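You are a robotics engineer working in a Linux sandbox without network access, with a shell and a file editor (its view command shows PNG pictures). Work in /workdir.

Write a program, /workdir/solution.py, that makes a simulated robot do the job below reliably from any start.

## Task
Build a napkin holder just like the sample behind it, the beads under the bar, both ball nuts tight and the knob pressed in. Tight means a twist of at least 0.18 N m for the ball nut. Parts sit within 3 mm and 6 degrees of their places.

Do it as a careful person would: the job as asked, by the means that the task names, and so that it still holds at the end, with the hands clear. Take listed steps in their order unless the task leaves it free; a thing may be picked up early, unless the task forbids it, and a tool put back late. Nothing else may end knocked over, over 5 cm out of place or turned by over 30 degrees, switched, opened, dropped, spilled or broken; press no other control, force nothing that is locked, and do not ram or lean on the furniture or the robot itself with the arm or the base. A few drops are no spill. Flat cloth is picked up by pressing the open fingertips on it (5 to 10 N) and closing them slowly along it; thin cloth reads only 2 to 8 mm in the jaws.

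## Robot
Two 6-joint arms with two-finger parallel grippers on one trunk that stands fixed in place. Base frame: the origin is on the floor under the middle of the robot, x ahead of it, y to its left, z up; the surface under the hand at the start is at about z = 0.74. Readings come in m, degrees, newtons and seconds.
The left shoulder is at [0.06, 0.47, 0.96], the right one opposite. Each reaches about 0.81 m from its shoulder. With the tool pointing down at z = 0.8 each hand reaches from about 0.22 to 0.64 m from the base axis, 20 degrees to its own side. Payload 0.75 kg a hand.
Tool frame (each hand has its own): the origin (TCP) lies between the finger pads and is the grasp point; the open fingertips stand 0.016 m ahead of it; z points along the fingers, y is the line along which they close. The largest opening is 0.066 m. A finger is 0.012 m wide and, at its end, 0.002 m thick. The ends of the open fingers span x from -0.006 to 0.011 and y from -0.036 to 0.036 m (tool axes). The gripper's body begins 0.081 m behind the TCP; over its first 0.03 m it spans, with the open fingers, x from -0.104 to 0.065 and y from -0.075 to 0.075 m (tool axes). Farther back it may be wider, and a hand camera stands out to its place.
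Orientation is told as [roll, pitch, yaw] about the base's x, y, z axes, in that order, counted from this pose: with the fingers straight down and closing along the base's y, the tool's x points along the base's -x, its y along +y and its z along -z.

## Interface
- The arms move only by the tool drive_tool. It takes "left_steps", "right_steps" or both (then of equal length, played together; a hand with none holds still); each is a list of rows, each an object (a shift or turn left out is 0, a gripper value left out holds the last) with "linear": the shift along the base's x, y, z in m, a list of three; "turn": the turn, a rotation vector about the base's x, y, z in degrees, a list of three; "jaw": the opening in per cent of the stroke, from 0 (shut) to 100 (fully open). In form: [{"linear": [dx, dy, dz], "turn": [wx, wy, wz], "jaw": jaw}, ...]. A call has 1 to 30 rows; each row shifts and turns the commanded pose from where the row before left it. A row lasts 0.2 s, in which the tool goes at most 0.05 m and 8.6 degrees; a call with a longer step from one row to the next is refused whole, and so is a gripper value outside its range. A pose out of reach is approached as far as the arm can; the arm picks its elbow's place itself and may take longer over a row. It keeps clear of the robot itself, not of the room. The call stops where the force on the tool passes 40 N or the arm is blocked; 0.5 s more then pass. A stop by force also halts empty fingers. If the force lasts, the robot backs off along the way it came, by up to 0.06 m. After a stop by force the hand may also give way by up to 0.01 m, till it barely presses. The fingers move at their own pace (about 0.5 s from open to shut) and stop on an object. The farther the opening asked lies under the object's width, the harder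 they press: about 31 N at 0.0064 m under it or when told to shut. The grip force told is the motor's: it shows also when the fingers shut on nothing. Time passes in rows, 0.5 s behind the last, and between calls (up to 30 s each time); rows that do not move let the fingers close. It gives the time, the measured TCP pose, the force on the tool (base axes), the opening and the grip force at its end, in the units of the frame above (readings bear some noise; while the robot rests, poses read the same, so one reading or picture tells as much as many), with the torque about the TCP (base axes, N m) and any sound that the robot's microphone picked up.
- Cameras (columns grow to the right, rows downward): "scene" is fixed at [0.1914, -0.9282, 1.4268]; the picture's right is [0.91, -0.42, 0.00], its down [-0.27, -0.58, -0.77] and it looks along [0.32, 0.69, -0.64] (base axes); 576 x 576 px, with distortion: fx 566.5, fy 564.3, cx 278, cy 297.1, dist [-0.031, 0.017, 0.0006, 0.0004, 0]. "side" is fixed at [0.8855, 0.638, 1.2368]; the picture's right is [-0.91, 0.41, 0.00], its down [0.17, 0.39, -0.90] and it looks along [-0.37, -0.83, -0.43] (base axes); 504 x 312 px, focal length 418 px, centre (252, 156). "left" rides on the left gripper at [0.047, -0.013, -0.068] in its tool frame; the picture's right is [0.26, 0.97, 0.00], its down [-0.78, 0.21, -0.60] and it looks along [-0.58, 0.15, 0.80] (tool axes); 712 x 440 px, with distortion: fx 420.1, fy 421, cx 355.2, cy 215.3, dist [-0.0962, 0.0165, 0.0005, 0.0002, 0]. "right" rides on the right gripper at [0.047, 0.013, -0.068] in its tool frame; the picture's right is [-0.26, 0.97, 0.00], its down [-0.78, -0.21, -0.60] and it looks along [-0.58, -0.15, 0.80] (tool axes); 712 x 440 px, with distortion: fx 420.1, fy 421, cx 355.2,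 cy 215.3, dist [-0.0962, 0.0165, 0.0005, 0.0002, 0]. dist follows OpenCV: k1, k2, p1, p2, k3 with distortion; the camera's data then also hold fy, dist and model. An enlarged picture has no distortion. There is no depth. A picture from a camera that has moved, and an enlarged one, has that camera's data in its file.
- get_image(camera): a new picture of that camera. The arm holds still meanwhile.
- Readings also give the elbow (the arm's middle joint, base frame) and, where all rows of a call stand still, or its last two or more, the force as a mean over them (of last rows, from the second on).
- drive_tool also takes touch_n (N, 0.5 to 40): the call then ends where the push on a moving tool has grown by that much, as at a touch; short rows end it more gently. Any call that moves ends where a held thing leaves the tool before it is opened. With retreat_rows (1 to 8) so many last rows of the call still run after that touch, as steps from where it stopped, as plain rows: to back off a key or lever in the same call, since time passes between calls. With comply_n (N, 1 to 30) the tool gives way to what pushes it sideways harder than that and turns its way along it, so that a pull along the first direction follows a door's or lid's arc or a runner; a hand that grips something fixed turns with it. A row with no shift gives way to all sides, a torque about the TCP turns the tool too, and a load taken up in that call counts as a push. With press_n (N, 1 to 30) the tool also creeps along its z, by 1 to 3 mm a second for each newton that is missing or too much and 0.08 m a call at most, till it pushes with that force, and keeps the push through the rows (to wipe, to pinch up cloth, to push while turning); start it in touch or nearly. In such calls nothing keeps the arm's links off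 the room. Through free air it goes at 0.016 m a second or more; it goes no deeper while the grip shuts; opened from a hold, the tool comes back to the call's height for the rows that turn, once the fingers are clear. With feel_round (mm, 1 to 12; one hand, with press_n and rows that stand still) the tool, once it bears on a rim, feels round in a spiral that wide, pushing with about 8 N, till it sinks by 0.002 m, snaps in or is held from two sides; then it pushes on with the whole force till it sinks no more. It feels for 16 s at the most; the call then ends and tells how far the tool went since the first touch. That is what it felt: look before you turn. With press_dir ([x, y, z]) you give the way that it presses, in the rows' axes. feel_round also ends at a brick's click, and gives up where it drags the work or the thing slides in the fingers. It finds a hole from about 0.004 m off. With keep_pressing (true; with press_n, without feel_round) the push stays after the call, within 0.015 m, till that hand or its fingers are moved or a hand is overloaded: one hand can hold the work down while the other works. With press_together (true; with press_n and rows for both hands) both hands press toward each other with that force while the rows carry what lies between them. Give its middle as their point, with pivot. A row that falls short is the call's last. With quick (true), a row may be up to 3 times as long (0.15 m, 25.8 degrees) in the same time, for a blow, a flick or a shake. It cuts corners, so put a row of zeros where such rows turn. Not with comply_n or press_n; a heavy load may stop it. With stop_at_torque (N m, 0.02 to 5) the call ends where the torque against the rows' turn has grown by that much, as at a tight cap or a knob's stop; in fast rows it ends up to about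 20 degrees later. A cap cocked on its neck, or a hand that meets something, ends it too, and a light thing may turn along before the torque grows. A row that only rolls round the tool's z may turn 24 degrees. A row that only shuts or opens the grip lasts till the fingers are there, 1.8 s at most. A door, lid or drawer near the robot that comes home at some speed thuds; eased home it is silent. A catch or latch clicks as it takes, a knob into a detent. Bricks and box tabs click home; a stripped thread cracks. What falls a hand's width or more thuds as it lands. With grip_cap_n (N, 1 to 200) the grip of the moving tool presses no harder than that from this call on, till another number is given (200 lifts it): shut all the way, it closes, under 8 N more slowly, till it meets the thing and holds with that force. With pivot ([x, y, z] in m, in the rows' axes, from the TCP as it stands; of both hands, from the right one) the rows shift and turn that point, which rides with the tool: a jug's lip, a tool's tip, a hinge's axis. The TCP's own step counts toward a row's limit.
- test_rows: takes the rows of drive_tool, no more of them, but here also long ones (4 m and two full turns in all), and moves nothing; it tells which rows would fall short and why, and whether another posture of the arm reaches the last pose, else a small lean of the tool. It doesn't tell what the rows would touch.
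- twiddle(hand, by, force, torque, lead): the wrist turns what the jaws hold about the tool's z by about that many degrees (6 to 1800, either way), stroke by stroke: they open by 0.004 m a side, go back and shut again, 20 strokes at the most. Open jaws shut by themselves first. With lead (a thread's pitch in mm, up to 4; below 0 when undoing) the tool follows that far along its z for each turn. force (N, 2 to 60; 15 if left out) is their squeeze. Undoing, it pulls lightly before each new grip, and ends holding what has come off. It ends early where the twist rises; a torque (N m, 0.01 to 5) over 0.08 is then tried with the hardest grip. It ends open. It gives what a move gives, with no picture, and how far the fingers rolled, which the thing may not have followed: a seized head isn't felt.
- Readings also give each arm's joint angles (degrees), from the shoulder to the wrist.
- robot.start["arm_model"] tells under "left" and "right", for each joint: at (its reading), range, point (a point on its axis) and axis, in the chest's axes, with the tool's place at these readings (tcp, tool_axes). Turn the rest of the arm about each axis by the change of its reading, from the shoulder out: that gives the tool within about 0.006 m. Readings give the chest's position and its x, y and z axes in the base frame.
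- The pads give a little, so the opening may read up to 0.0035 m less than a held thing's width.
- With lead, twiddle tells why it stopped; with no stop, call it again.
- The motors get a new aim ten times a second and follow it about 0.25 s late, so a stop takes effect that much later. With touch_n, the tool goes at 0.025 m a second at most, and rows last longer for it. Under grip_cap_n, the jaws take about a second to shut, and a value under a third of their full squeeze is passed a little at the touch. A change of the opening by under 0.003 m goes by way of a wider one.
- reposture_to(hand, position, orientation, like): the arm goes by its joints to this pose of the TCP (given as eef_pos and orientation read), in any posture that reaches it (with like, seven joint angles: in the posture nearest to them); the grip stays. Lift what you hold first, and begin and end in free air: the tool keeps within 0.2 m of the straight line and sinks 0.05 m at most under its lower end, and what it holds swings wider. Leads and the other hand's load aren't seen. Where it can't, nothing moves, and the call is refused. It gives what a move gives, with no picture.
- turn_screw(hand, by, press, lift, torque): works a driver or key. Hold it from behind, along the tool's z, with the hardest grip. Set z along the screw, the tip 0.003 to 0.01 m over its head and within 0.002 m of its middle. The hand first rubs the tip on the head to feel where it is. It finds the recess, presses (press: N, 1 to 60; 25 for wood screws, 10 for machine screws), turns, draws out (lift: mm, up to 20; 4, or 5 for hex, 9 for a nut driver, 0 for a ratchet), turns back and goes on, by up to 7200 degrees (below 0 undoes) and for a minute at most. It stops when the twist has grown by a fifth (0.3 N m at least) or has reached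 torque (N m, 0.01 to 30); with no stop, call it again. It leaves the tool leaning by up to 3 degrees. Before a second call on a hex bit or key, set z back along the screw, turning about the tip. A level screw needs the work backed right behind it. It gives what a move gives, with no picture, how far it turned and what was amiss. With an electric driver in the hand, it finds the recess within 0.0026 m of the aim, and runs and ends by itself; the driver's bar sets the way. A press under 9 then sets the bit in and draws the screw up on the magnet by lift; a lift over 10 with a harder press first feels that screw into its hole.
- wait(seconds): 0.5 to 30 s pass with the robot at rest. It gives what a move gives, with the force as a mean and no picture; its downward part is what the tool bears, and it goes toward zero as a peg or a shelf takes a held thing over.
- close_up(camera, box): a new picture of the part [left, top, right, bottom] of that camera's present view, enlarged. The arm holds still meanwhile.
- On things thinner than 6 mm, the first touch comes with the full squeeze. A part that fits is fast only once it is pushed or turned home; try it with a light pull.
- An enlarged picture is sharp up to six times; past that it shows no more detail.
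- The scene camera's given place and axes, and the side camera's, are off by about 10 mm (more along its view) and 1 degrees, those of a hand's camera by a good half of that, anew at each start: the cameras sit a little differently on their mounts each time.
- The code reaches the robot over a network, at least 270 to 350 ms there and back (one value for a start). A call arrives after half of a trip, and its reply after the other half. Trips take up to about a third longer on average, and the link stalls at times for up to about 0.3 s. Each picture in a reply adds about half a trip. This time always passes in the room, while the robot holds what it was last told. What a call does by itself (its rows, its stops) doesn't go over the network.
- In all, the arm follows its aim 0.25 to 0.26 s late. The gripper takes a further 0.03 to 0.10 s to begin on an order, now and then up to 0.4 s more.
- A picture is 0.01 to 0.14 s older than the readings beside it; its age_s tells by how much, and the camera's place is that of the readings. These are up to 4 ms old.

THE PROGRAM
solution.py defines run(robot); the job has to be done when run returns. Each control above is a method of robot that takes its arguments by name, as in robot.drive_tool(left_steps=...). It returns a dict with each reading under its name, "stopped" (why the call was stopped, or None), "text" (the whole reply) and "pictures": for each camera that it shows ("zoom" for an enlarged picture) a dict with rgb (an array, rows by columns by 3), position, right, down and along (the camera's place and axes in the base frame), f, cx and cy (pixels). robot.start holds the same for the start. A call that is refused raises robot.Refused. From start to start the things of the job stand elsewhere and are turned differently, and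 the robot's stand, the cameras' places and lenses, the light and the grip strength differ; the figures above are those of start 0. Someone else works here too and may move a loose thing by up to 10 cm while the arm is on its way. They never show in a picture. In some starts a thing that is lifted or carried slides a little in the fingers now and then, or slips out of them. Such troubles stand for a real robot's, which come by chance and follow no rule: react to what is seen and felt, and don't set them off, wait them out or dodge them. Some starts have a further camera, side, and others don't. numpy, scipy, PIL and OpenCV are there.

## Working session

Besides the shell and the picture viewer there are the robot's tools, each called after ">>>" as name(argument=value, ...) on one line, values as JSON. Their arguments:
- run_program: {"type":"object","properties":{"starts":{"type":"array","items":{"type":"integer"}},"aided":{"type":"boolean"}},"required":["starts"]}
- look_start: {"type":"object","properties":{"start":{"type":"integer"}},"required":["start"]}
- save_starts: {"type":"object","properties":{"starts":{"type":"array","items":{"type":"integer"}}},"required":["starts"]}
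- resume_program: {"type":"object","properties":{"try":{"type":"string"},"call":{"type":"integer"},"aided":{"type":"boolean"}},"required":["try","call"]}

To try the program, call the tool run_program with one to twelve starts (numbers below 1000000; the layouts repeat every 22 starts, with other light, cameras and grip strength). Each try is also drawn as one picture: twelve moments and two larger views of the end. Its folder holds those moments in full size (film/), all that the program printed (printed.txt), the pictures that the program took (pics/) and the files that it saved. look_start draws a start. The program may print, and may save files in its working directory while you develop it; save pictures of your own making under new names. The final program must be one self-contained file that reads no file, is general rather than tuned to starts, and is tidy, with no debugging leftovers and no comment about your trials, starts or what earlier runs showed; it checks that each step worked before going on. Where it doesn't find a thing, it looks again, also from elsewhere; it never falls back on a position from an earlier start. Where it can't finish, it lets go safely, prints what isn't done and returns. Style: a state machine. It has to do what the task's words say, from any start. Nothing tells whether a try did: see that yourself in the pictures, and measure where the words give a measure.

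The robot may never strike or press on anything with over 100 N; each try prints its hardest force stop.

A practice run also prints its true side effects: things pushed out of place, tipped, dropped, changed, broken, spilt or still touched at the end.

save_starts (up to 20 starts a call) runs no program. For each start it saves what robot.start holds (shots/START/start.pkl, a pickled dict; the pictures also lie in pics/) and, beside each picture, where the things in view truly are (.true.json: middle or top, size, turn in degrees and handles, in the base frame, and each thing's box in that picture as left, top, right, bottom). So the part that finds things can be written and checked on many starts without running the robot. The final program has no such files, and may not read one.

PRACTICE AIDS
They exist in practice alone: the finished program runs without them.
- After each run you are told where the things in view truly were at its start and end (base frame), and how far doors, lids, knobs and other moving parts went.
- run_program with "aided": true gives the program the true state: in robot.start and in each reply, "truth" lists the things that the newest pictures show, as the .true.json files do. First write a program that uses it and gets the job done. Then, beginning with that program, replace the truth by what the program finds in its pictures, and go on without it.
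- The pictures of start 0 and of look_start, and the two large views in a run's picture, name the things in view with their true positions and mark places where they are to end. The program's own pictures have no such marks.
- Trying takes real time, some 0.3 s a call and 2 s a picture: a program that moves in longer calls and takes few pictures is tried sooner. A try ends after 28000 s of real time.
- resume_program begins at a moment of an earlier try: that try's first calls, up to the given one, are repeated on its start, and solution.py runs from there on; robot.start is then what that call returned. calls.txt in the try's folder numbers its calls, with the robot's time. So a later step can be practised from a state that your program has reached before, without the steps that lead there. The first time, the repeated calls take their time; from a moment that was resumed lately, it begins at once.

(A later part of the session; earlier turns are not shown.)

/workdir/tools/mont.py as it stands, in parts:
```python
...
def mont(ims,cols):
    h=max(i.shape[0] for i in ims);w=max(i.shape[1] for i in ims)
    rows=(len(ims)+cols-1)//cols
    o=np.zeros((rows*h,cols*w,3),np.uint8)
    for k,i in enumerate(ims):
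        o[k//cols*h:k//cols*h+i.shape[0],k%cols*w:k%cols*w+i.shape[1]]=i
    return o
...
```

View /workdir/view/a.png

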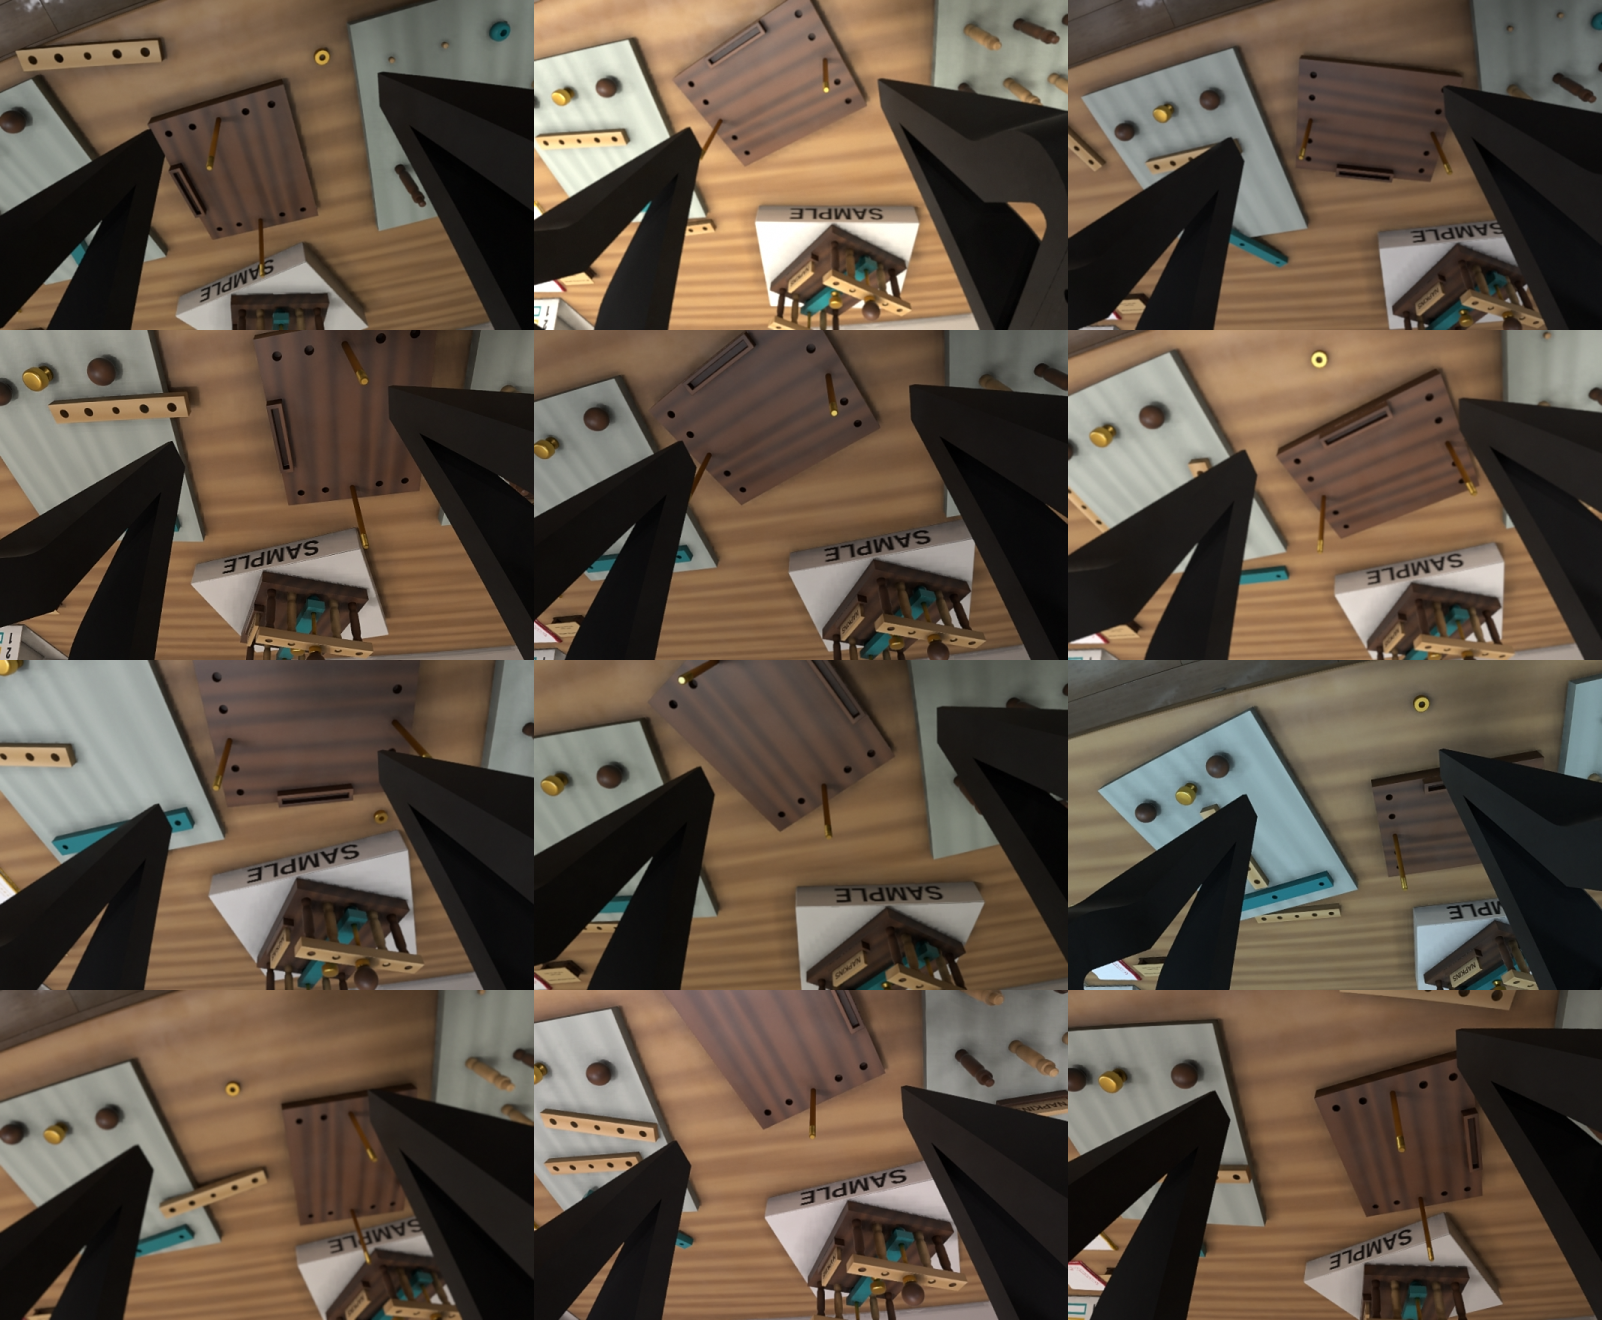

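```bash
cd /workdir; mkdir -p src exp; cat > src/a_geometry.py <<'E'
import math

import cv2
import numpy as np
from scipy.optimize import least_squares
from scipy.spatial.transform import Rotation

cv2.setNumThreads(1)

# ---------------------------------------------------------------- rigid motions

UP = np.array([0.0, 0.0, 1.0])
TOOL_DOWN = np.diag([-1.0, 1.0, -1.0])
DEG = math.pi / 180


def vec(*values):
    return np.array(values, float)


def norm(v):
    return float(np.linalg.norm(v))


def unit(v):
    return np.asarray(v, float) / (np.linalg.norm(v, axis=-1, keepdims=True) + 1e-12)


def wrap(angle, period=2 * math.pi):
    return (angle + period / 2) % period - period / 2


def rot(rotvec):
    return cv2.Rodrigues(np.asarray(rotvec, float))[0]


def rotvec(R):
    return Rotation.from_matrix(R).as_rotvec()


def rot_x(a):
    c, s = math.cos(a), math.sin(a)
    return np.array([[1, 0, 0], [0, c, -s], [0, s, c]])


def rot_y(a):
    c, s = math.cos(a), math.sin(a)
    return np.array([[c, 0, s], [0, 1, 0], [-s, 0, c]])


def rot_z(a):
    c, s = math.cos(a), math.sin(a)
    return np.array([[c, -s, 0], [s, c, 0], [0, 0, 1]])


def pose(p=(0, 0, 0), R=None):
    T = np.eye(4)
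    T[:3, 3] = p
    if R is not None:
        T[:3, :3] = R
    return T


def inv(T):
    return pose(-T[:3, :3].T @ T[:3, 3], T[:3, :3].T)


def apply(T, points):
    return np.asarray(points, float) @ T[:3, :3].T + T[:3, 3]


def shifted(T, shift):
    return pose(T[:3, 3] + shift, T[:3, :3])


def nudged(T, step):
    """T shifted by step[:3] and turned about its own origin by step[3:], both in the outer axes."""
    return pose(T[:3, 3] + step[:3], rot(step[3:]) @ T[:3, :3])


def difference(A, B):
    """The step that nudges B into A."""
    return np.r_[A[:3, 3] - B[:3, 3], rotvec(A[:3, :3] @ B[:3, :3].T)]


def yaw_of(T):
    return math.atan2(T[1, 0], T[0, 0])


def heading(a):
    return vec(math.cos(a), math.sin(a), 0)


def turn_between(a, b):
    """The least rotation that takes direction a to direction b."""
    axis = np.cross(a, b)
    return rot(unit(axis) * math.atan2(norm(axis), float(np.dot(a, b))))


def tool_axes(yaw, tilt=0.0, lean=0.0):
    """Fingers down; the camera looks toward yaw, the fingertips are tilted that way and leant to its left."""
    return rot_z(yaw) @ rot_y(-tilt) @ rot_x(lean) @ TOOL_DOWN


# ---------------------------------------------------------------- arm kinematics


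class Kinematics:
    """Waist, shoulder, elbow and a spherical wrist; angles in radians, counted alike for both arms."""

    def __init__(self, model, chest):
        points = np.array(model["point"], float)
        at = np.array(model["at"], float) * DEG
        self.shoulder = np.round(points[1] + chest, 3)
        upper = points[3] - points[1]
        self.upper = norm(upper)
        self.crank = math.atan2(norm(upper[:2]), upper[2]) - at[1]
        self.fore = norm(points[5] - points[3])
        self.hand = norm(np.array(model["tcp"]) - points[5])
        side = math.copysign(1, model["axis"][0][2])
        self.signs = vec(side, 1, 1, side, 1, side)
        limits = np.array(model["range"], float)[[0, 1, 3, 4, 5, 6]] * DEG
        self.low, self.high = limits[:, 0], limits[:, 1]

    def from_reading(self, angles):
        return np.array(angles, float)[[0, 1, 3, 4, 5, 6]] * DEG * self.signs

    def chain(self, q):
        """The tool's pose, and a point on each joint's axis with that axis."""
        waist = rot_z(q[0])
        elbow = self.shoulder + waist @ rot_y(q[1] + self.crank) @ UP * self.upper
        fore = waist @ rot_y(q[1] + q[2])
        wrist = elbow + fore[:, 2] * self.fore
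        rolled = fore @ rot_z(q[3])
        R = rolled @ rot_y(q[4]) @ rot_z(q[5])
        points = np.array([self.shoulder, self.shoulder, elbow, wrist, wrist, wrist])
        axes = np.array([UP, waist[:, 1], waist[:, 1], fore[:, 2], rolled[:, 1], R[:, 2]])
        return pose(wrist + R[:, 2] * self.hand, R), points, axes

    def forward(self, q):
        return self.chain(q)[0]

    def jacobian(self, q):
        T, points, axes = self.chain(q)
        return np.vstack([np.cross(axes, T[:3, 3] - points).T, axes.T])

    def inverse(self, T):
        """Joint angles with the elbow up and the wrist bent down, or None beyond the arm's length."""
        d = T[:3, 3] - T[:3, 2] * self.hand - self.shoulder
        span = norm(d)
        if not 0.05 < span < self.upper + self.fore:
            return None
        at_shoulder = math.acos((self.upper ** 2 + span ** 2 - self.fore ** 2) / (2 * self.upper * span))
        at_elbow = math.acos((self.upper ** 2 + self.fore ** 2 - span ** 2) / (2 * self.upper * self.fore))
        q0 = math.atan2(d[1], d[0])
        q1 = math.atan2(norm(d[:2]), d[2]) - at_shoulder - self.crank
        q2 = math.pi - at_elbow + self.crank
        W = (rot_z(q0) @ rot_y(q1 + q2)).T @ T[:3, :3]
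        return vec(q0, q1, q2, math.atan2(W[1, 2], W[0, 2]), math.acos(min(1.0, max(-1.0, W[2, 2]))),
                   math.atan2(W[2, 1], -W[2, 0]))
E
cat > tools/t_kin.py <<'E'
import pickle,sys
exec(open('/workdir/src/a_geometry.py').read())
for s in range(4):
    p=pickle.load(open(f'/workdir/shots/{s}/start.pkl','rb'))
    for h in ('left','right'):
        K=Kinematics(p['arm_model'][h],p['chest position'])
        T=pose(p[h+'_eef_pos'],Rotation.from_euler('xyz',p[h+'_orientation'],degrees=True).as_matrix()@TOOL_DOWN)
        q=K.from_reading(p['arm_model'][h]['at'])
        print(np.round(difference(K.forward(q),T)*[1e3,1e3,1e3,57,57,57],2),np.round((K.inverse(T)-q)/DEG,2),K.crank/DEG)
        c=p['pictures'][h]; C=pose(c['position'],np.c_[c['right'],c['down'],c['along']])
        print(np.round(inv(T)@C,4)[:3].ravel())
E
python3 tools/t_kin.py
```

```text
[-0.15 -0.17  0.09 -0.03  0.04 -0.07] [ 0.01 -0.02  0.04  0.05 -0.02 -0.05] 11.231976504300688
[ 2.554e-01 -7.763e-01 -5.764e-01  4.720e-02  9.668e-01  2.045e-01
  1.530e-01 -1.260e-02 -9.000e-04 -5.962e-01  8.028e-01 -6.930e-02]
[-0.01  0.16 -0.13 -0.02  0.09  0.03] [ 0.01 -0.08  0.09 -0.06 -0.08  0.04] 11.22395645190302
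[-2.564e-01 -7.767e-01 -5.754e-01  4.730e-02  9.666e-01 -2.064e-01
 -1.523e-01  1.300e-02 -4.000e-04 -5.952e-01  8.036e-01 -6.820e-02]
[ 0.    0.09  0.38  0.04  0.08 -0.01] [-0.02 -0.05  0.13  0.02 -0.17 -0.03] 11.22342590710086
[ 2.552e-01 -7.764e-01 -5.763e-01  4.740e-02  9.669e-01  2.044e-01
  1.528e-01 -1.200e-02 -8.000e-04 -5.962e-01  8.028e-01 -7.000e-02]
[ 0.    0.01  0.11 -0.    0.01  0.08] [ 0.   -0.01  0.04 -0.   -0.04  0.08] 11.22661814538803
[-0.2566 -0.7751 -0.5773  0.0472  0.9666 -0.2058 -0.1532  0.013   0.
 -0.5973  0.8021 -0.0682]
[-0.11 -0.14  0.06  0.04  0.08 -0.08] [ 0.01 -0.07  0.1   0.03 -0.12 -0.07] 11.224785460448798
[ 0.2556 -0.7753 -0.5775  0.0476  0.9667  0.2039  0.1543 -0.0124 -0.0019
 -0.5979  0.8016 -0.0695]
[-0.24 -0.14  0.07  0.04  0.06  0.05] [ 0.02  0.05 -0.06 -0.07  0.01  0.07] 11.231050271379456
[-0.2558 -0.7751 -0.5777  0.0476  0.9667 -0.2067 -0.1507  0.0128 -0.0025
 -0.5971  0.8022 -0.0684]
[-0.08 -0.2  -0.09  0.04  0.09 -0.09] [ 0.01 -0.08  0.09  0.03 -0.11 -0.08] 11.234542826712804
[ 2.543e-01 -7.771e-01 -5.759e-01  4.790e-02  9.671e-01  2.041e-01
  1.520e-01 -1.230e-02 -5.000e-04 -5.956e-01  8.034e-01 -6.940e-02]
[-0.11 -0.11  0.17  0.04 -0.    0.02] [ 0.01  0.05 -0.05 -0.03  0.02  0.03] 11.232634415046894
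[-0.2572 -0.7754 -0.5768  0.0479  0.9664 -0.2063 -0.1535  0.0126  0.
 -0.5968  0.8024 -0.0684]
```

```bash
cd /workdir; cat > src/dev_log.py <<'E'


# ---------------------------------------------------------------- development recorder
import pickle as _pickle, time as _time, traceback as _traceback, os as _os


class Recorder:
    def __init__(self, robot):
        self._robot = robot
        self._file = open("log.pkl", "wb")
        self.Refused = robot.Refused
        self.start = robot.start
        self.count = 0
        self._dump("start", {}, robot.start)

    def _dump(self, name, kw, reply):
        r = dict(reply)
        r["pictures"] = {c: {**p, "rgb": cv2.imencode(".png", p["rgb"][:, :, ::-1], [cv2.IMWRITE_PNG_COMPRESSION, 1])[1]}
                         for c, p in reply.get("pictures", {}).items()}
        _pickle.dump((name, kw, r), self._file)
        self._file.flush()

    def note(self, tag, data):
        _pickle.dump(("note", tag, data), self._file)

    def __getattr__(self, name):
        def call(**kw):
            try:
                reply = getattr(self._robot, name)(**kw)
            except self.Refused as e:
                _pickle.dump(("refused", (name, kw), str(e)), self._file)
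                raise
            self.count += 1
            self._dump(name, kw, reply)
            return reply
        return call
E
cat > exp/calib.py <<'E'
class A:
    def __init__(s,robot,h):
        s.robot,s.h=robot,h; s.K=Kinematics(robot.start['arm_model'][h],robot.start['chest position'])
        s.r=robot.start; s.cmd=s.T()
        c=robot.start['pictures'][h]; s.mount=inv(s.T())@pose(c['position'],np.c_[c['right'],c['down'],c['along']])
    def T(s): return pose(s.r[s.h+'_eef_pos'],Rotation.from_euler('xyz',s.r[s.h+'_orientation'],degrees=True).as_matrix()@TOOL_DOWN)
    def ok(s,T):
        q=s.K.inverse(T)
        return q is not None and q[1]<66*DEG and q[2]>22*DEG and abs(q[5])<165*DEG and 15*DEG<q[4]<115*DEG and abs(q[3])<100*DEG
    def go(s,T,jaw=None):
        q0,q1=s.K.inverse(s.cmd),s.K.inverse(T)
        d=difference(T,s.cmd)
        n=int(max(1,norm(d[:3])/0.03+1,np.abs(q1-q0).max()/(6*DEG)+1,norm(d[3:])/(7*DEG)+1))
        rows=[]
        for i in range(1,n+1):
            P=s.K.forward(q0+(q1-q0)*i/n); d=difference(P,s.cmd); s.cmd=P
            rows.append({'linear':d[:3].tolist(),'turn':(d[3:]/DEG).tolist()})
        if jaw is not None: rows[0]['jaw']=jaw
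        rows+=[{}]
        for i in range(0,len(rows),30):
            s.r=s.robot.drive_tool(**{s.h+'_steps':rows[i:i+30]})
            if s.r['stopped']: print(s.r['stopped'])
        s.robot.note('cmd',(s.h,s.cmd))
    def view(s,target,yaw,tilt,lean,dist):
        R=tool_axes(yaw,tilt,lean); Rc=R@s.mount[:3,:3]
        c=target-Rc@unit(vec(0,-0.15,1))*dist
        return pose(c,Rc)@inv(s.mount)
def run(robot):
    t0=_time.time()
    robot=Recorder(robot)
    L,R=A(robot,'left'),A(robot,'right')
    tr=robot.start['truth']
    B=vec(*[t for t in tr if t['name']=='holder base'][0]['centre']); B[2]=0.76
    S=np.mean([t['centre'] for t in tr if 'spindle' in t['name']],0); S[2]=0.77; S[0]-=0.02
    rng=np.random.default_rng(1)
    L.go(pose((0.25,0.25,1.08),tool_axes(-0.8)))
    for arm,tg,n in ((R,B,22),(L,S,16)):
        V=[]
        hd=math.atan2(*(tg-arm.K.shoulder)[1::-1])
        while len(V)<n:
            yaw=hd+rng.uniform(-130,130)*DEG
            T=arm.view(tg,yaw,rng.uniform(-20,35)*DEG,rng.uniform(-20,20)*DEG,rng.uniform(0.24,0.36))
            if arm.ok(T) and T[2,3]>0.94: V.append((yaw,T))
        V.sort(key=lambda v:v[0])
        V=V[::2]+V[1::2][::-1]
        for yaw,T in V:
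            arm.go(T); robot.get_image(camera=arm.h)
        if arm is R:
            arm.go(pose((0.40,-0.45,0.90),tool_axes(0)))
            for j in (100,70,40,15,100):
                arm.go(arm.cmd,jaw=j); robot.wait(seconds=0.6); robot.get_image(camera=arm.h)
    for p in ([0.80,-0.20,0.82],B,S):
        pass
    print('real',_time.time()-t0,'sim',L.r['time'])
E
cat src/a_geometry.py src/dev_log.py exp/calib.py > solution.py
```

```text
(no output)
```

>>> run_program(starts=[0,1,6,8], aided=true)

```text
start 0: the program ran to its end; ended at 129 s after 93 calls; force stops 0; side effects: none; picture: runs/005_start0/film.png
truly, at the start (base frame, m): holder base middle [0.503, -0.184, 0.796], turned 0.0 degrees; teal bead middle [0.406, 0.175, 0.762], turned -89.0 degrees; teal bead middle [0.407, 0.119, 0.762], turned -89.0 degrees; teal weight bar middle [0.623, -0.475, 0.762], turned -13.0 degrees; name plate middle [0.623, 0.095, 0.774], turned -89.0 degrees; dark spindle middle [0.551, 0.178, 0.786], turned -89.0 degrees; dark spindle middle [0.554, 0.01, 0.786], turned -89.0 degrees; dark spindle middle [0.482, 0.12, 0.786], turned -89.0 degrees; dark spindle middle [0.483, 0.064, 0.786], turned -89.0 degrees; pale spindle middle [0.552, 0.122, 0.786], turned -89.0 degrees; pale spindle middle [0.553, 0.066, 0.786], turned -89.0 degrees; pale spindle middle [0.481, 0.176, 0.786], turned -89.0 degrees; pale spindle middle [0.484, 0.008, 0.786], turned -89.0 degrees; top rail middle [0.32, -0.289, 0.746], turned 76.0 degrees; top rail middle [0.451, -0.606, 0.76], turned -104.0 degrees; brass collar middle [0.392, -0.061, 0.744], turned 93.0 degrees
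truly, at the end (base frame, m): holder base middle [0.503, -0.184, 0.796], turned 0.0 degrees; teal bead middle [0.406, 0.175, 0.762], turned -89.0 degrees; teal bead middle [0.407, 0.119, 0.762], turned -89.0 degrees; teal weight bar middle [0.623, -0.475, 0.762], turned -13.0 degrees; name plate middle [0.623, 0.095, 0.774], turned -89.0 degrees; dark spindle middle [0.551, 0.178, 0.786], turned -89.0 degrees; dark spindle middle [0.554, 0.01, 0.786], turned -89.0 degrees; dark spindle middle [0.482, 0.12, 0.786], turned -89.0 degrees; dark spindle middle [0.483, 0.064, 0.786], turned -89.0 degrees; pale spindle middle [0.552, 0.122, 0.786], turned -89.0 degrees; pale spindle middle [0.553, 0.066, 0.786], turned -89.0 degrees; pale spindle middle [0.481, 0.176, 0.786], turned -89.0 degrees; pale spindle middle [0.484, 0.008, 0.786], turned -89.0 degrees; top rail middle [0.32, -0.289, 0.746], turned 76.0 degrees; top rail middle [0.451, -0.606, 0.76], turned -104.0 degrees; brass collar middle [0.392, -0.061, 0.744], turned 93.0 degrees
real 142.01898097991943 sim 128.3

start 1: the program ran to its end; ended at 139 s after 93 calls; force stops 0; side effects: none; picture: runs/005_start1/film.png
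truly, at the start (base frame, m): holder base middle [0.372, -0.15, 0.796], turned -72.0 degrees; teal bead middle [0.295, 0.243, 0.762], turned -144.0 degrees; teal bead middle [0.278, 0.209, 0.762], turned -94.0 degrees; teal weight bar middle [0.515, -0.44, 0.762], turned -94.0 degrees; name plate middle [0.49, 0.167, 0.774], turned -94.0 degrees; dark spindle middle [0.426, 0.255, 0.786], turned -94.0 degrees; dark spindle middle [0.415, 0.088, 0.786], turned -94.0 degrees; dark spindle middle [0.353, 0.204, 0.786], turned -94.0 degrees; dark spindle middle [0.349, 0.148, 0.786], turned -94.0 degrees; pale spindle middle [0.422, 0.199, 0.786], turned -94.0 degrees; pale spindle middle [0.419, 0.143, 0.786], turned -94.0 degrees; pale spindle middle [0.356, 0.26, 0.786], turned -94.0 degrees; pale spindle middle [0.345, 0.092, 0.786], turned -94.0 degrees; top rail middle [0.6, -0.4, 0.746], turned -89.0 degrees; top rail middle [0.379, -0.448, 0.762], turned 81.0 degrees; brass collar middle [0.475, 0.28, 0.76], turned -176.0 degrees
truly, at the end (base frame, m): holder base middle [0.372, -0.15, 0.796], turned -72.0 degrees; teal bead middle [0.295, 0.243, 0.762], turned -144.0 degrees; teal bead middle [0.278, 0.209, 0.762], turned -94.0 degrees; teal weight bar middle [0.515, -0.44, 0.762], turned -94.0 degrees; name plate middle [0.49, 0.167, 0.774], turned -94.0 degrees; dark spindle middle [0.426, 0.255, 0.786], turned -94.0 degrees; dark spindle middle [0.415, 0.088, 0.786], turned -94.0 degrees; dark spindle middle [0.353, 0.204, 0.786], turned -94.0 degrees; dark spindle middle [0.349, 0.148, 0.786], turned -94.0 degrees; pale spindle middle [0.422, 0.199, 0.786], turned -94.0 degrees; pale spindle middle [0.419, 0.143, 0.786], turned -94.0 degrees;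 pale spindle middle [0.356, 0.26, 0.786], turned -94.0 degrees; pale spindle middle [0.345, 0.092, 0.786], turned -94.0 degrees; top rail middle [0.6, -0.4, 0.746], turned -89.0 degrees; top rail middle [0.379, -0.448, 0.762], turned 81.0 degrees; brass collar middle [0.475, 0.28, 0.76], turned -176.0 degrees
real 152.6954426765442 sim 138.2

start 6: the program ran to its end; ended at 132 s after 93 calls; force stops 0; side effects: none; picture: runs/005_start6/film.png
truly, at the start (base frame, m): holder base middle [0.406, -0.067, 0.796], turned 84.0 degrees; teal bead middle [0.288, 0.305, 0.762], turned -123.0 degrees; teal bead middle [0.306, 0.263, 0.762], turned -90.0 degrees; teal weight bar middle [0.476, -0.313, 0.762], turned -89.0 degrees; name plate middle [0.521, 0.235, 0.774], turned -90.0 degrees; dark spindle middle [0.451, 0.319, 0.786], turned -90.0 degrees; dark spindle middle [0.451, 0.151, 0.786], turned -90.0 degrees; dark spindle middle [0.381, 0.263, 0.786], turned -90.0 degrees; dark spindle middle [0.381, 0.207, 0.786], turned -90.0 degrees; pale spindle middle [0.451, 0.263, 0.786], turned -90.0 degrees; pale spindle middle [0.451, 0.207, 0.786], turned -90.0 degrees; pale spindle middle [0.381, 0.319, 0.786], turned -90.0 degrees; pale spindle middle [0.381, 0.151, 0.786], turned -90.0 degrees; top rail middle [0.561, -0.342, 0.755], turned -55.0 degrees; top rail middle [0.349, -0.385, 0.762], turned 74.0 degrees; brass collar middle [0.29, -0.006, 0.744], turned -122.0 degrees
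truly, at the end (base frame, m): holder base middle [0.406, -0.067, 0.796], turned 84.0 degrees; teal bead middle [0.288, 0.305, 0.762], turned -123.0 degrees; teal bead middle [0.306, 0.263, 0.762], turned -90.0 degrees; teal weight bar middle [0.476, -0.313, 0.762], turned -89.0 degrees; name plate middle [0.521, 0.235, 0.774], turned -90.0 degrees; dark spindle middle [0.451, 0.319, 0.786], turned -90.0 degrees; dark spindle middle [0.451, 0.151, 0.786], turned -90.0 degrees; dark spindle middle [0.381, 0.263, 0.786], turned -90.0 degrees; dark spindle middle [0.381, 0.207, 0.786], turned -90.0 degrees; pale spindle middle [0.451, 0.263, 0.786], turned -90.0 degrees; pale spindle middle [0.451, 0.207, 0.786], turned -90.0 degrees; pale spindle middle [0.381, 0.319, 0.786], turned -90.0 degrees; pale spindle middle [0.381, 0.151, 0.786], turned -90.0 degrees; top rail middle [0.561, -0.342, 0.755], turned -55.0 degrees; top rail middle [0.349, -0.385, 0.762], turned 74.0 degrees; brass collar middle [0.29, -0.006, 0.744], turned -122.0 degrees
real 151.75374221801758 sim 131.1

start 8: the program ran to its end; ended at 127 s after 93 calls; force stops 0; side effects: none; picture: runs/005_start8/film.png
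truly, at the start (base frame, m): holder base middle [0.554, 0.019, 0.796], turned -89.0 degrees; teal bead middle [0.43, 0.345, 0.762], turned -86.0 degrees; teal bead middle [0.439, 0.275, 0.762], turned 15.0 degrees; teal weight bar middle [0.637, -0.254, 0.762], turned -78.0 degrees; name plate middle [0.65, 0.277, 0.774], turned -86.0 degrees; dark spindle middle [0.574, 0.356, 0.786], turned -86.0 degrees; dark spindle middle [0.586, 0.188, 0.786], turned -86.0 degrees; dark spindle middle [0.508, 0.295, 0.786], turned -86.0 degrees; dark spindle middle [0.512, 0.239, 0.786], turned -86.0 degrees; pale spindle middle [0.578, 0.3, 0.786], turned -86.0 degrees; pale spindle middle [0.582, 0.244, 0.786], turned -86.0 degrees; pale spindle middle [0.504, 0.351, 0.786], turned -86.0 degrees; pale spindle middle [0.517, 0.183, 0.786], turned -86.0 degrees; top rail middle [0.711, -0.242, 0.746], turned 88.0 degrees; top rail middle [0.539, -0.275, 0.762], turned 7.0 degrees; brass collar middle [0.699, 0.371, 0.744], turned 21.0 degrees
truly, at the end (base frame, m): holder base middle [0.554, 0.019, 0.796], turned -89.0 degrees; teal bead middle [0.43, 0.345, 0.762], turned -86.0 degrees; teal bead middle [0.439, 0.275, 0.762], turned 15.0 degrees; teal weight bar middle [0.637, -0.254, 0.762], turned -78.0 degrees; name plate middle [0.65, 0.277, 0.774], turned -86.0 degrees; dark spindle middle [0.574, 0.356, 0.786], turned -86.0 degrees; dark spindle middle [0.586, 0.188, 0.786], turned -86.0 degrees; dark spindle middle [0.508, 0.295, 0.786], turned -86.0 degrees; dark spindle middle [0.512, 0.239, 0.786], turned -86.0 degrees; pale spindle middle [0.578, 0.3, 0.786], turned -86.0 degrees; pale spindle middle [0.582, 0.244, 0.786], turned -86.0 degrees; pale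 spindle middle [0.504, 0.351, 0.786], turned -86.0 degrees; pale spindle middle [0.517, 0.183, 0.786], turned -86.0 degrees; top rail middle [0.711, -0.242, 0.746], turned 88.0 degrees; top rail middle [0.539, -0.275, 0.762], turned 7.0 degrees; brass collar middle [0.699, 0.371, 0.744], turned 21.0 degrees
real 144.3004186153412 sim 125.7
```

```bash
cd /workdir; ls runs; tail -n 3 runs/*/printed.txt | cut -c1-200 | tail -20
```

```text
003_start0
004_start0
005_start0
005_start1
005_start6
005_start8
[{'name': 'holder base', 'centre': [0.503, -0.184, 0.796], 'size': [0.196, 0.156, 0.111], 'yaw': 0.0, 'tilt': 0, 'foot_top_z': [0.74, 0.851]}, {'name': 'teal bead', 'centre': [0.406, 0.175, 0.762], 's
go left [0.4, 0.09, 0.89] [0, 0, 0] -> [0.3941, 0.0936, 0.8912] [0.4, 0.5, 0.0] [-3.9, 3.8, 0.2] None 18.4
[{'name': 'holder base', 'centre': [0.503, -0.184, 0.796], 'size': [0.196, 0.156, 0.111], 'yaw': 0.0, 'tilt': 0, 'foot_top_z': [0.74, 0.851]}, {'name': 'teal bead', 'centre': [0.406, 0.175, 0.762], 's

==> runs/004_start0/printed.txt <==
yaw-1 [0.412, -0.1956, 0.9098] [-0.1, 0.7, -0.5] [2.8, 2.4, -0.6] [-0.03, 0.03, 0.02] [37.8, 22.1, 0.0, 88.7, 0.4, 69.9, 38.1] None 71.1 67.2
{'stopped': None, 'text': 'right hand would fall short: row 1 (row 1: joint 2 at its end (1 is at the shoulder); short by 0.126 m and 0.0 degrees; no clear posture reaches the last pose from here)', '
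{'stopped': None, 'text': 'every row is in reach', 'every row is in reach': '', 'pictures': {}}

==> runs/005_start0/printed.txt <==
real 142.01898097991943 sim 128.3

==> runs/005_start1/printed.txt <==
real 152.6954426765442 sim 138.2

==> runs/005_start6/printed.txt <==
real 151.75374221801758 sim 131.1

==> runs/005_start8/printed.txt <==
real 144.3004186153412 sim 125.7
```

```bash
cd /workdir; cat > tools/logs.py <<'E'
import pickle,cv2,numpy as np
def load(run):
    f=open(f'/workdir/runs/{run}/log.pkl','rb'); out=[]
    while True:
        try: out.append(pickle.load(f))
        except Exception: break
    return out
def dec(p):
    p=dict(p); p['rgb']=np.ascontiguousarray(cv2.imdecode(p['rgb'],1)[:,:,::-1]); return p
def pics(run):
    last=None; out=[]
    for name,kw,r in load(run):
        if name in('note','refused'): continue
        if 'time' in r: last=r
        for c,p in r['pictures'].items():
            out.append((kw.get('camera',c),dec(p),last))
    return out
E
python3 - <<'E'
import sys; sys.path.insert(0,'/workdir/tools')
from logs import *; from mont import mont
P=pics('005_start0')
print(len(P))
ims=[cv2.resize(p['rgb'][:,:,::-1],None,fx=.5,fy=.5,interpolation=cv2.INTER_AREA) for c,p,r in P[4:][::2]]
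cv2.imwrite('/workdir/view/a.png',mont(ims,4))
ims=[p['rgb'][:,:,::-1] for c,p,r in P[26:30]]
ims=[(255*(i/255.)**0.5).astype(np.uint8) for i in ims]
cv2.imwrite('/workdir/view/b.png',mont(ims,2))
E
```

```text
47
```

View /workdir/view/a.png

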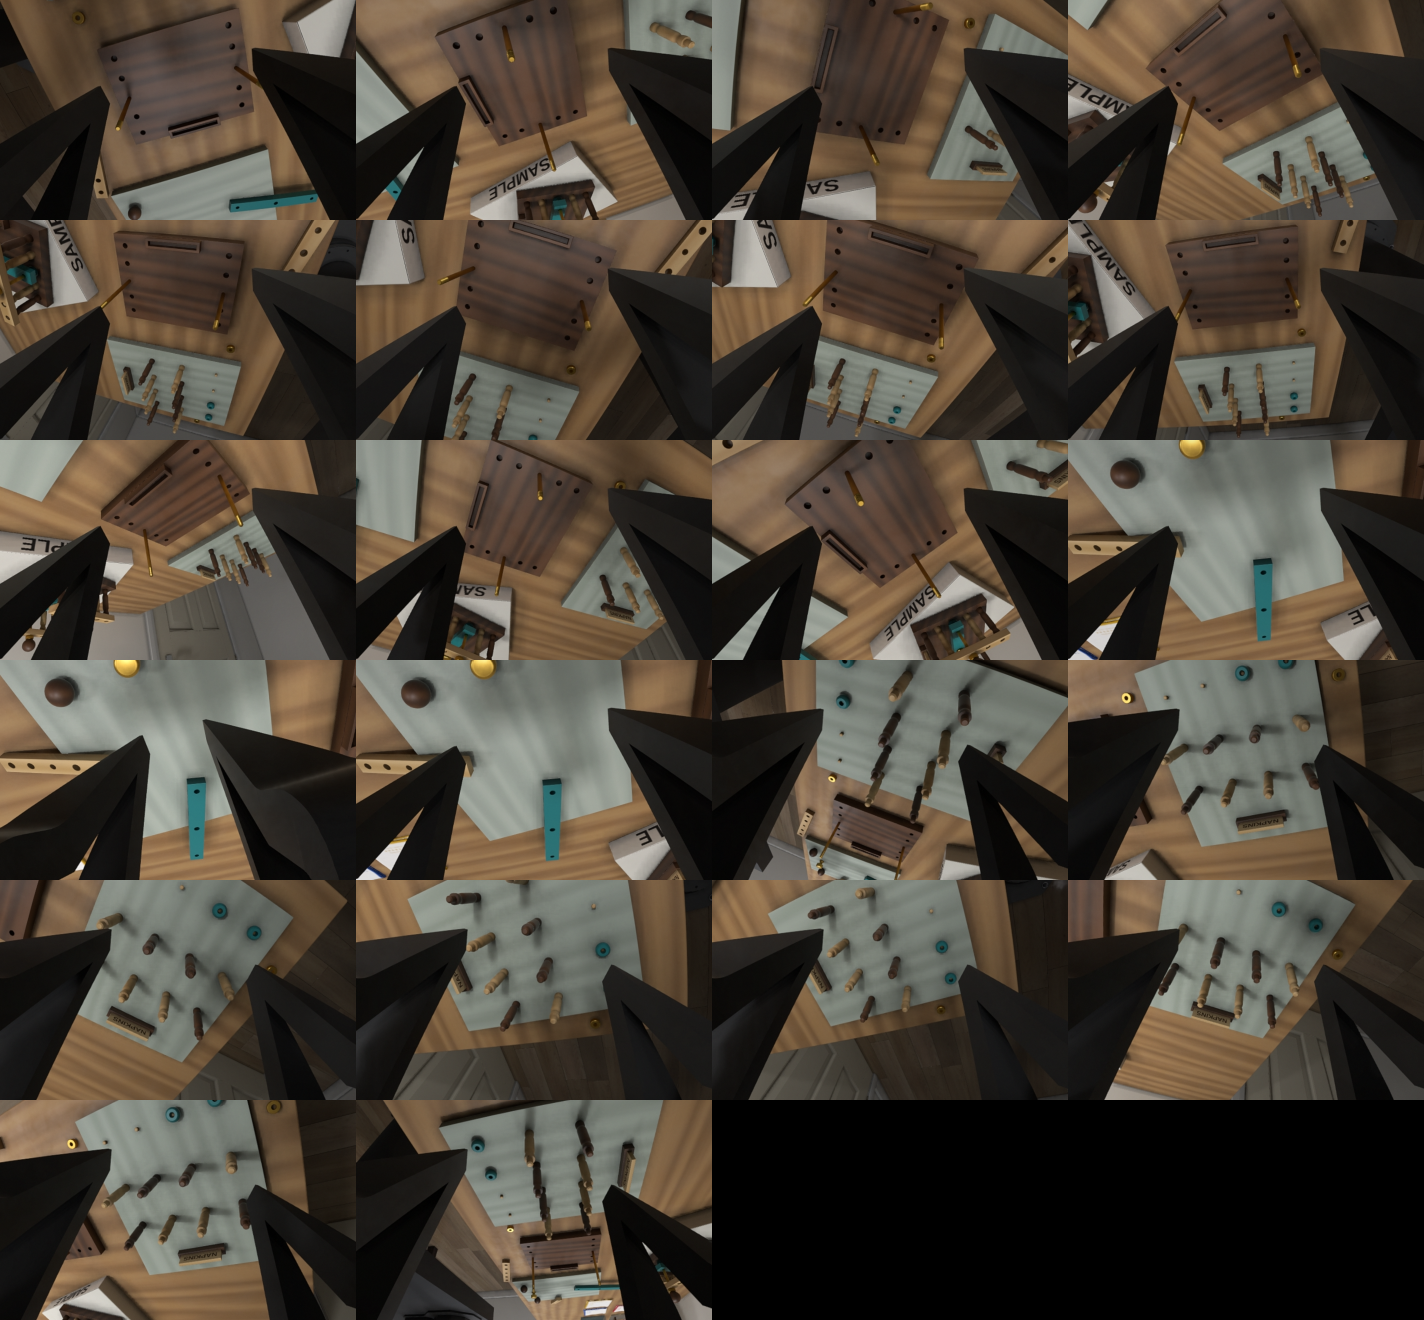

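View /workdir/view/b.png

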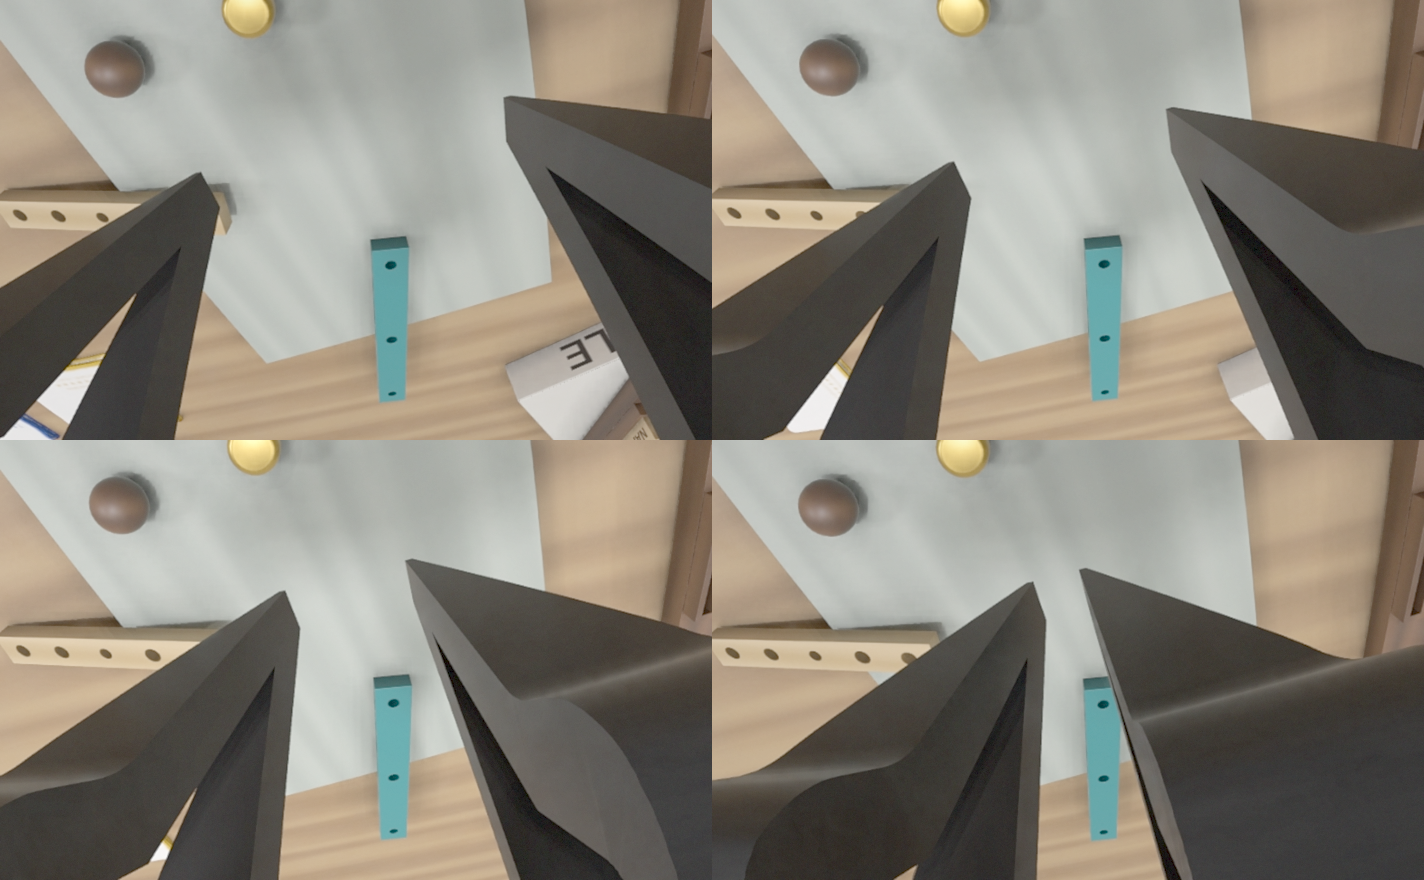

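```bash
cd /workdir; python3 - <<'E'
import numpy as np,cv2,json
from scipy.optimize import least_squares
def cam(f):
    j=json.load(open(f)); return j
j=cam('runs/003_start0/pics/002_zoom.json')
K=np.array([[j['f'],0,j['cx']],[0,j['f'],j['cy']],[0,0,1]])
px=lambda p:(np.array(p,float)-[749,0]+.5)/1.3-.5
C=px([(797,311),(1284,172),(1484,408),(956,574),(961,615),(1482,447)])
def res(x):
    t=x[6]
    O=np.array([(-.098,.078,0),(.098,.078,0),(.098,-.078,0),(-.098,-.078,0),(-.098,-.078,-t),(.098,-.078,-t)])
    return (cv2.projectPoints(O,x[:3],x[3:6],K,None)[0][:,0]-C).ravel()
R=np.array([j['right'],j['down'],j['along']]); t=R@(np.array([.503,-.184,.756])-j['position'])
s=least_squares(res,np.r_[cv2.Rodrigues(R)[0].ravel(),t,0.016]); print(s.x[6],np.round(s.fun,1))
R=cv2.Rodrigues(s.x[:3])[0]; c=-R.T@s.x[3:6]
def ray(p): return R.T@np.linalg.inv(K)@np.r_[px(p),1]
def onz(p,z): d=ray(p); return np.round((c+d*(z-c[2])/d[2])*1000,1)
def ony(p,y): d=ray(p); return np.round((c+d*(y-c[1])/d[1])*1000,1)
for p in [(859,323),(888,369),(953,473),(986,526),(1262,208),(1297,250),(1375,345),(1414,392),(920,421),(1336,297),(973,526),(999,526)]: print(onz(p,0))
print('rod top',ony((901,204),0),ony((1341,84),0),ony((904,243),0),ony((912,421),0),ony((928,421),0))
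print('slot foot',onz((1117,519),0),onz((1333,454),0),onz((1101,497),0))
for z in (0.008,0.010,0.012): print('slot top',[onz(p,z) for p in [(1117,493),(1333,428),(1101,471),(1316,406),(1124,484),(1116,472),(1319,425),(1311,414)]])
E
```

```text
0.018069717233955142 [ 0.3 -0.7 -0.1  0.7  0.3 -0.7  0.5  0.6 -0.7  0.1 -0.2 -0.1]
[-80.6  61.1   0. ]
[-80.5  31.8   0. ]
[-80.5 -30.4   0. ]
[-80.5 -60.1   0. ]
[80.5 61.1  0. ]
[80.5 31.7  0. ]
[ 80.1 -30.9   0. ]
[ 80.  -60.1   0. ]
[-80.6   0.2   0. ]
[80.4  0.   0. ]
[-84.4 -58.2   0. ]
[-76.6 -62.    0. ]
rod top [-80.3   0.   91.8] [80.3 -0.  91.7] [-80.5   0.   76.2] [-83.5   0.    1.2] [-77.8   0.   -0.9]
slot foot [-40.1 -75.8   0. ] [ 39.5 -77.4   0. ] [-40.4 -63.4   0. ]
slot top [array([-38.3, -72.3,   8. ]), array([ 41.3, -73.6,   8. ]), array([-38.5, -59.8,   8. ]), array([ 41.4, -60.7,   8. ]), array([-34.3, -69.2,   8. ]), array([-34.2, -62.4,   8. ]), array([ 37.7, -70.2,   8. ]), array([ 37.9, -63.8,   8. ])]
slot top [array([-39.1, -74.4,  10. ]), array([ 40.1, -75.7,  10. ]), array([-39.4, -61.9,  10. ]), array([ 40.2, -62.8,  10. ]), array([-35.2, -71.3,  10. ]), array([-35.1, -64.6,  10. ]), array([ 36.6, -72.3,  10. ]), array([ 36.8, -65.9,  10. ])]
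slot top [array([-40. , -76.5,  12. ]), array([ 39. , -77.8,  12. ]), array([-40.3, -64.1,  12. ]), array([ 39.1, -65. ,  12. ]), array([-36.1, -73.4,  12. ]), array([-36. , -66.7,  12. ]), array([ 35.5, -74.4,  12. ]), array([ 35.7, -68. ,  12. ])]
```

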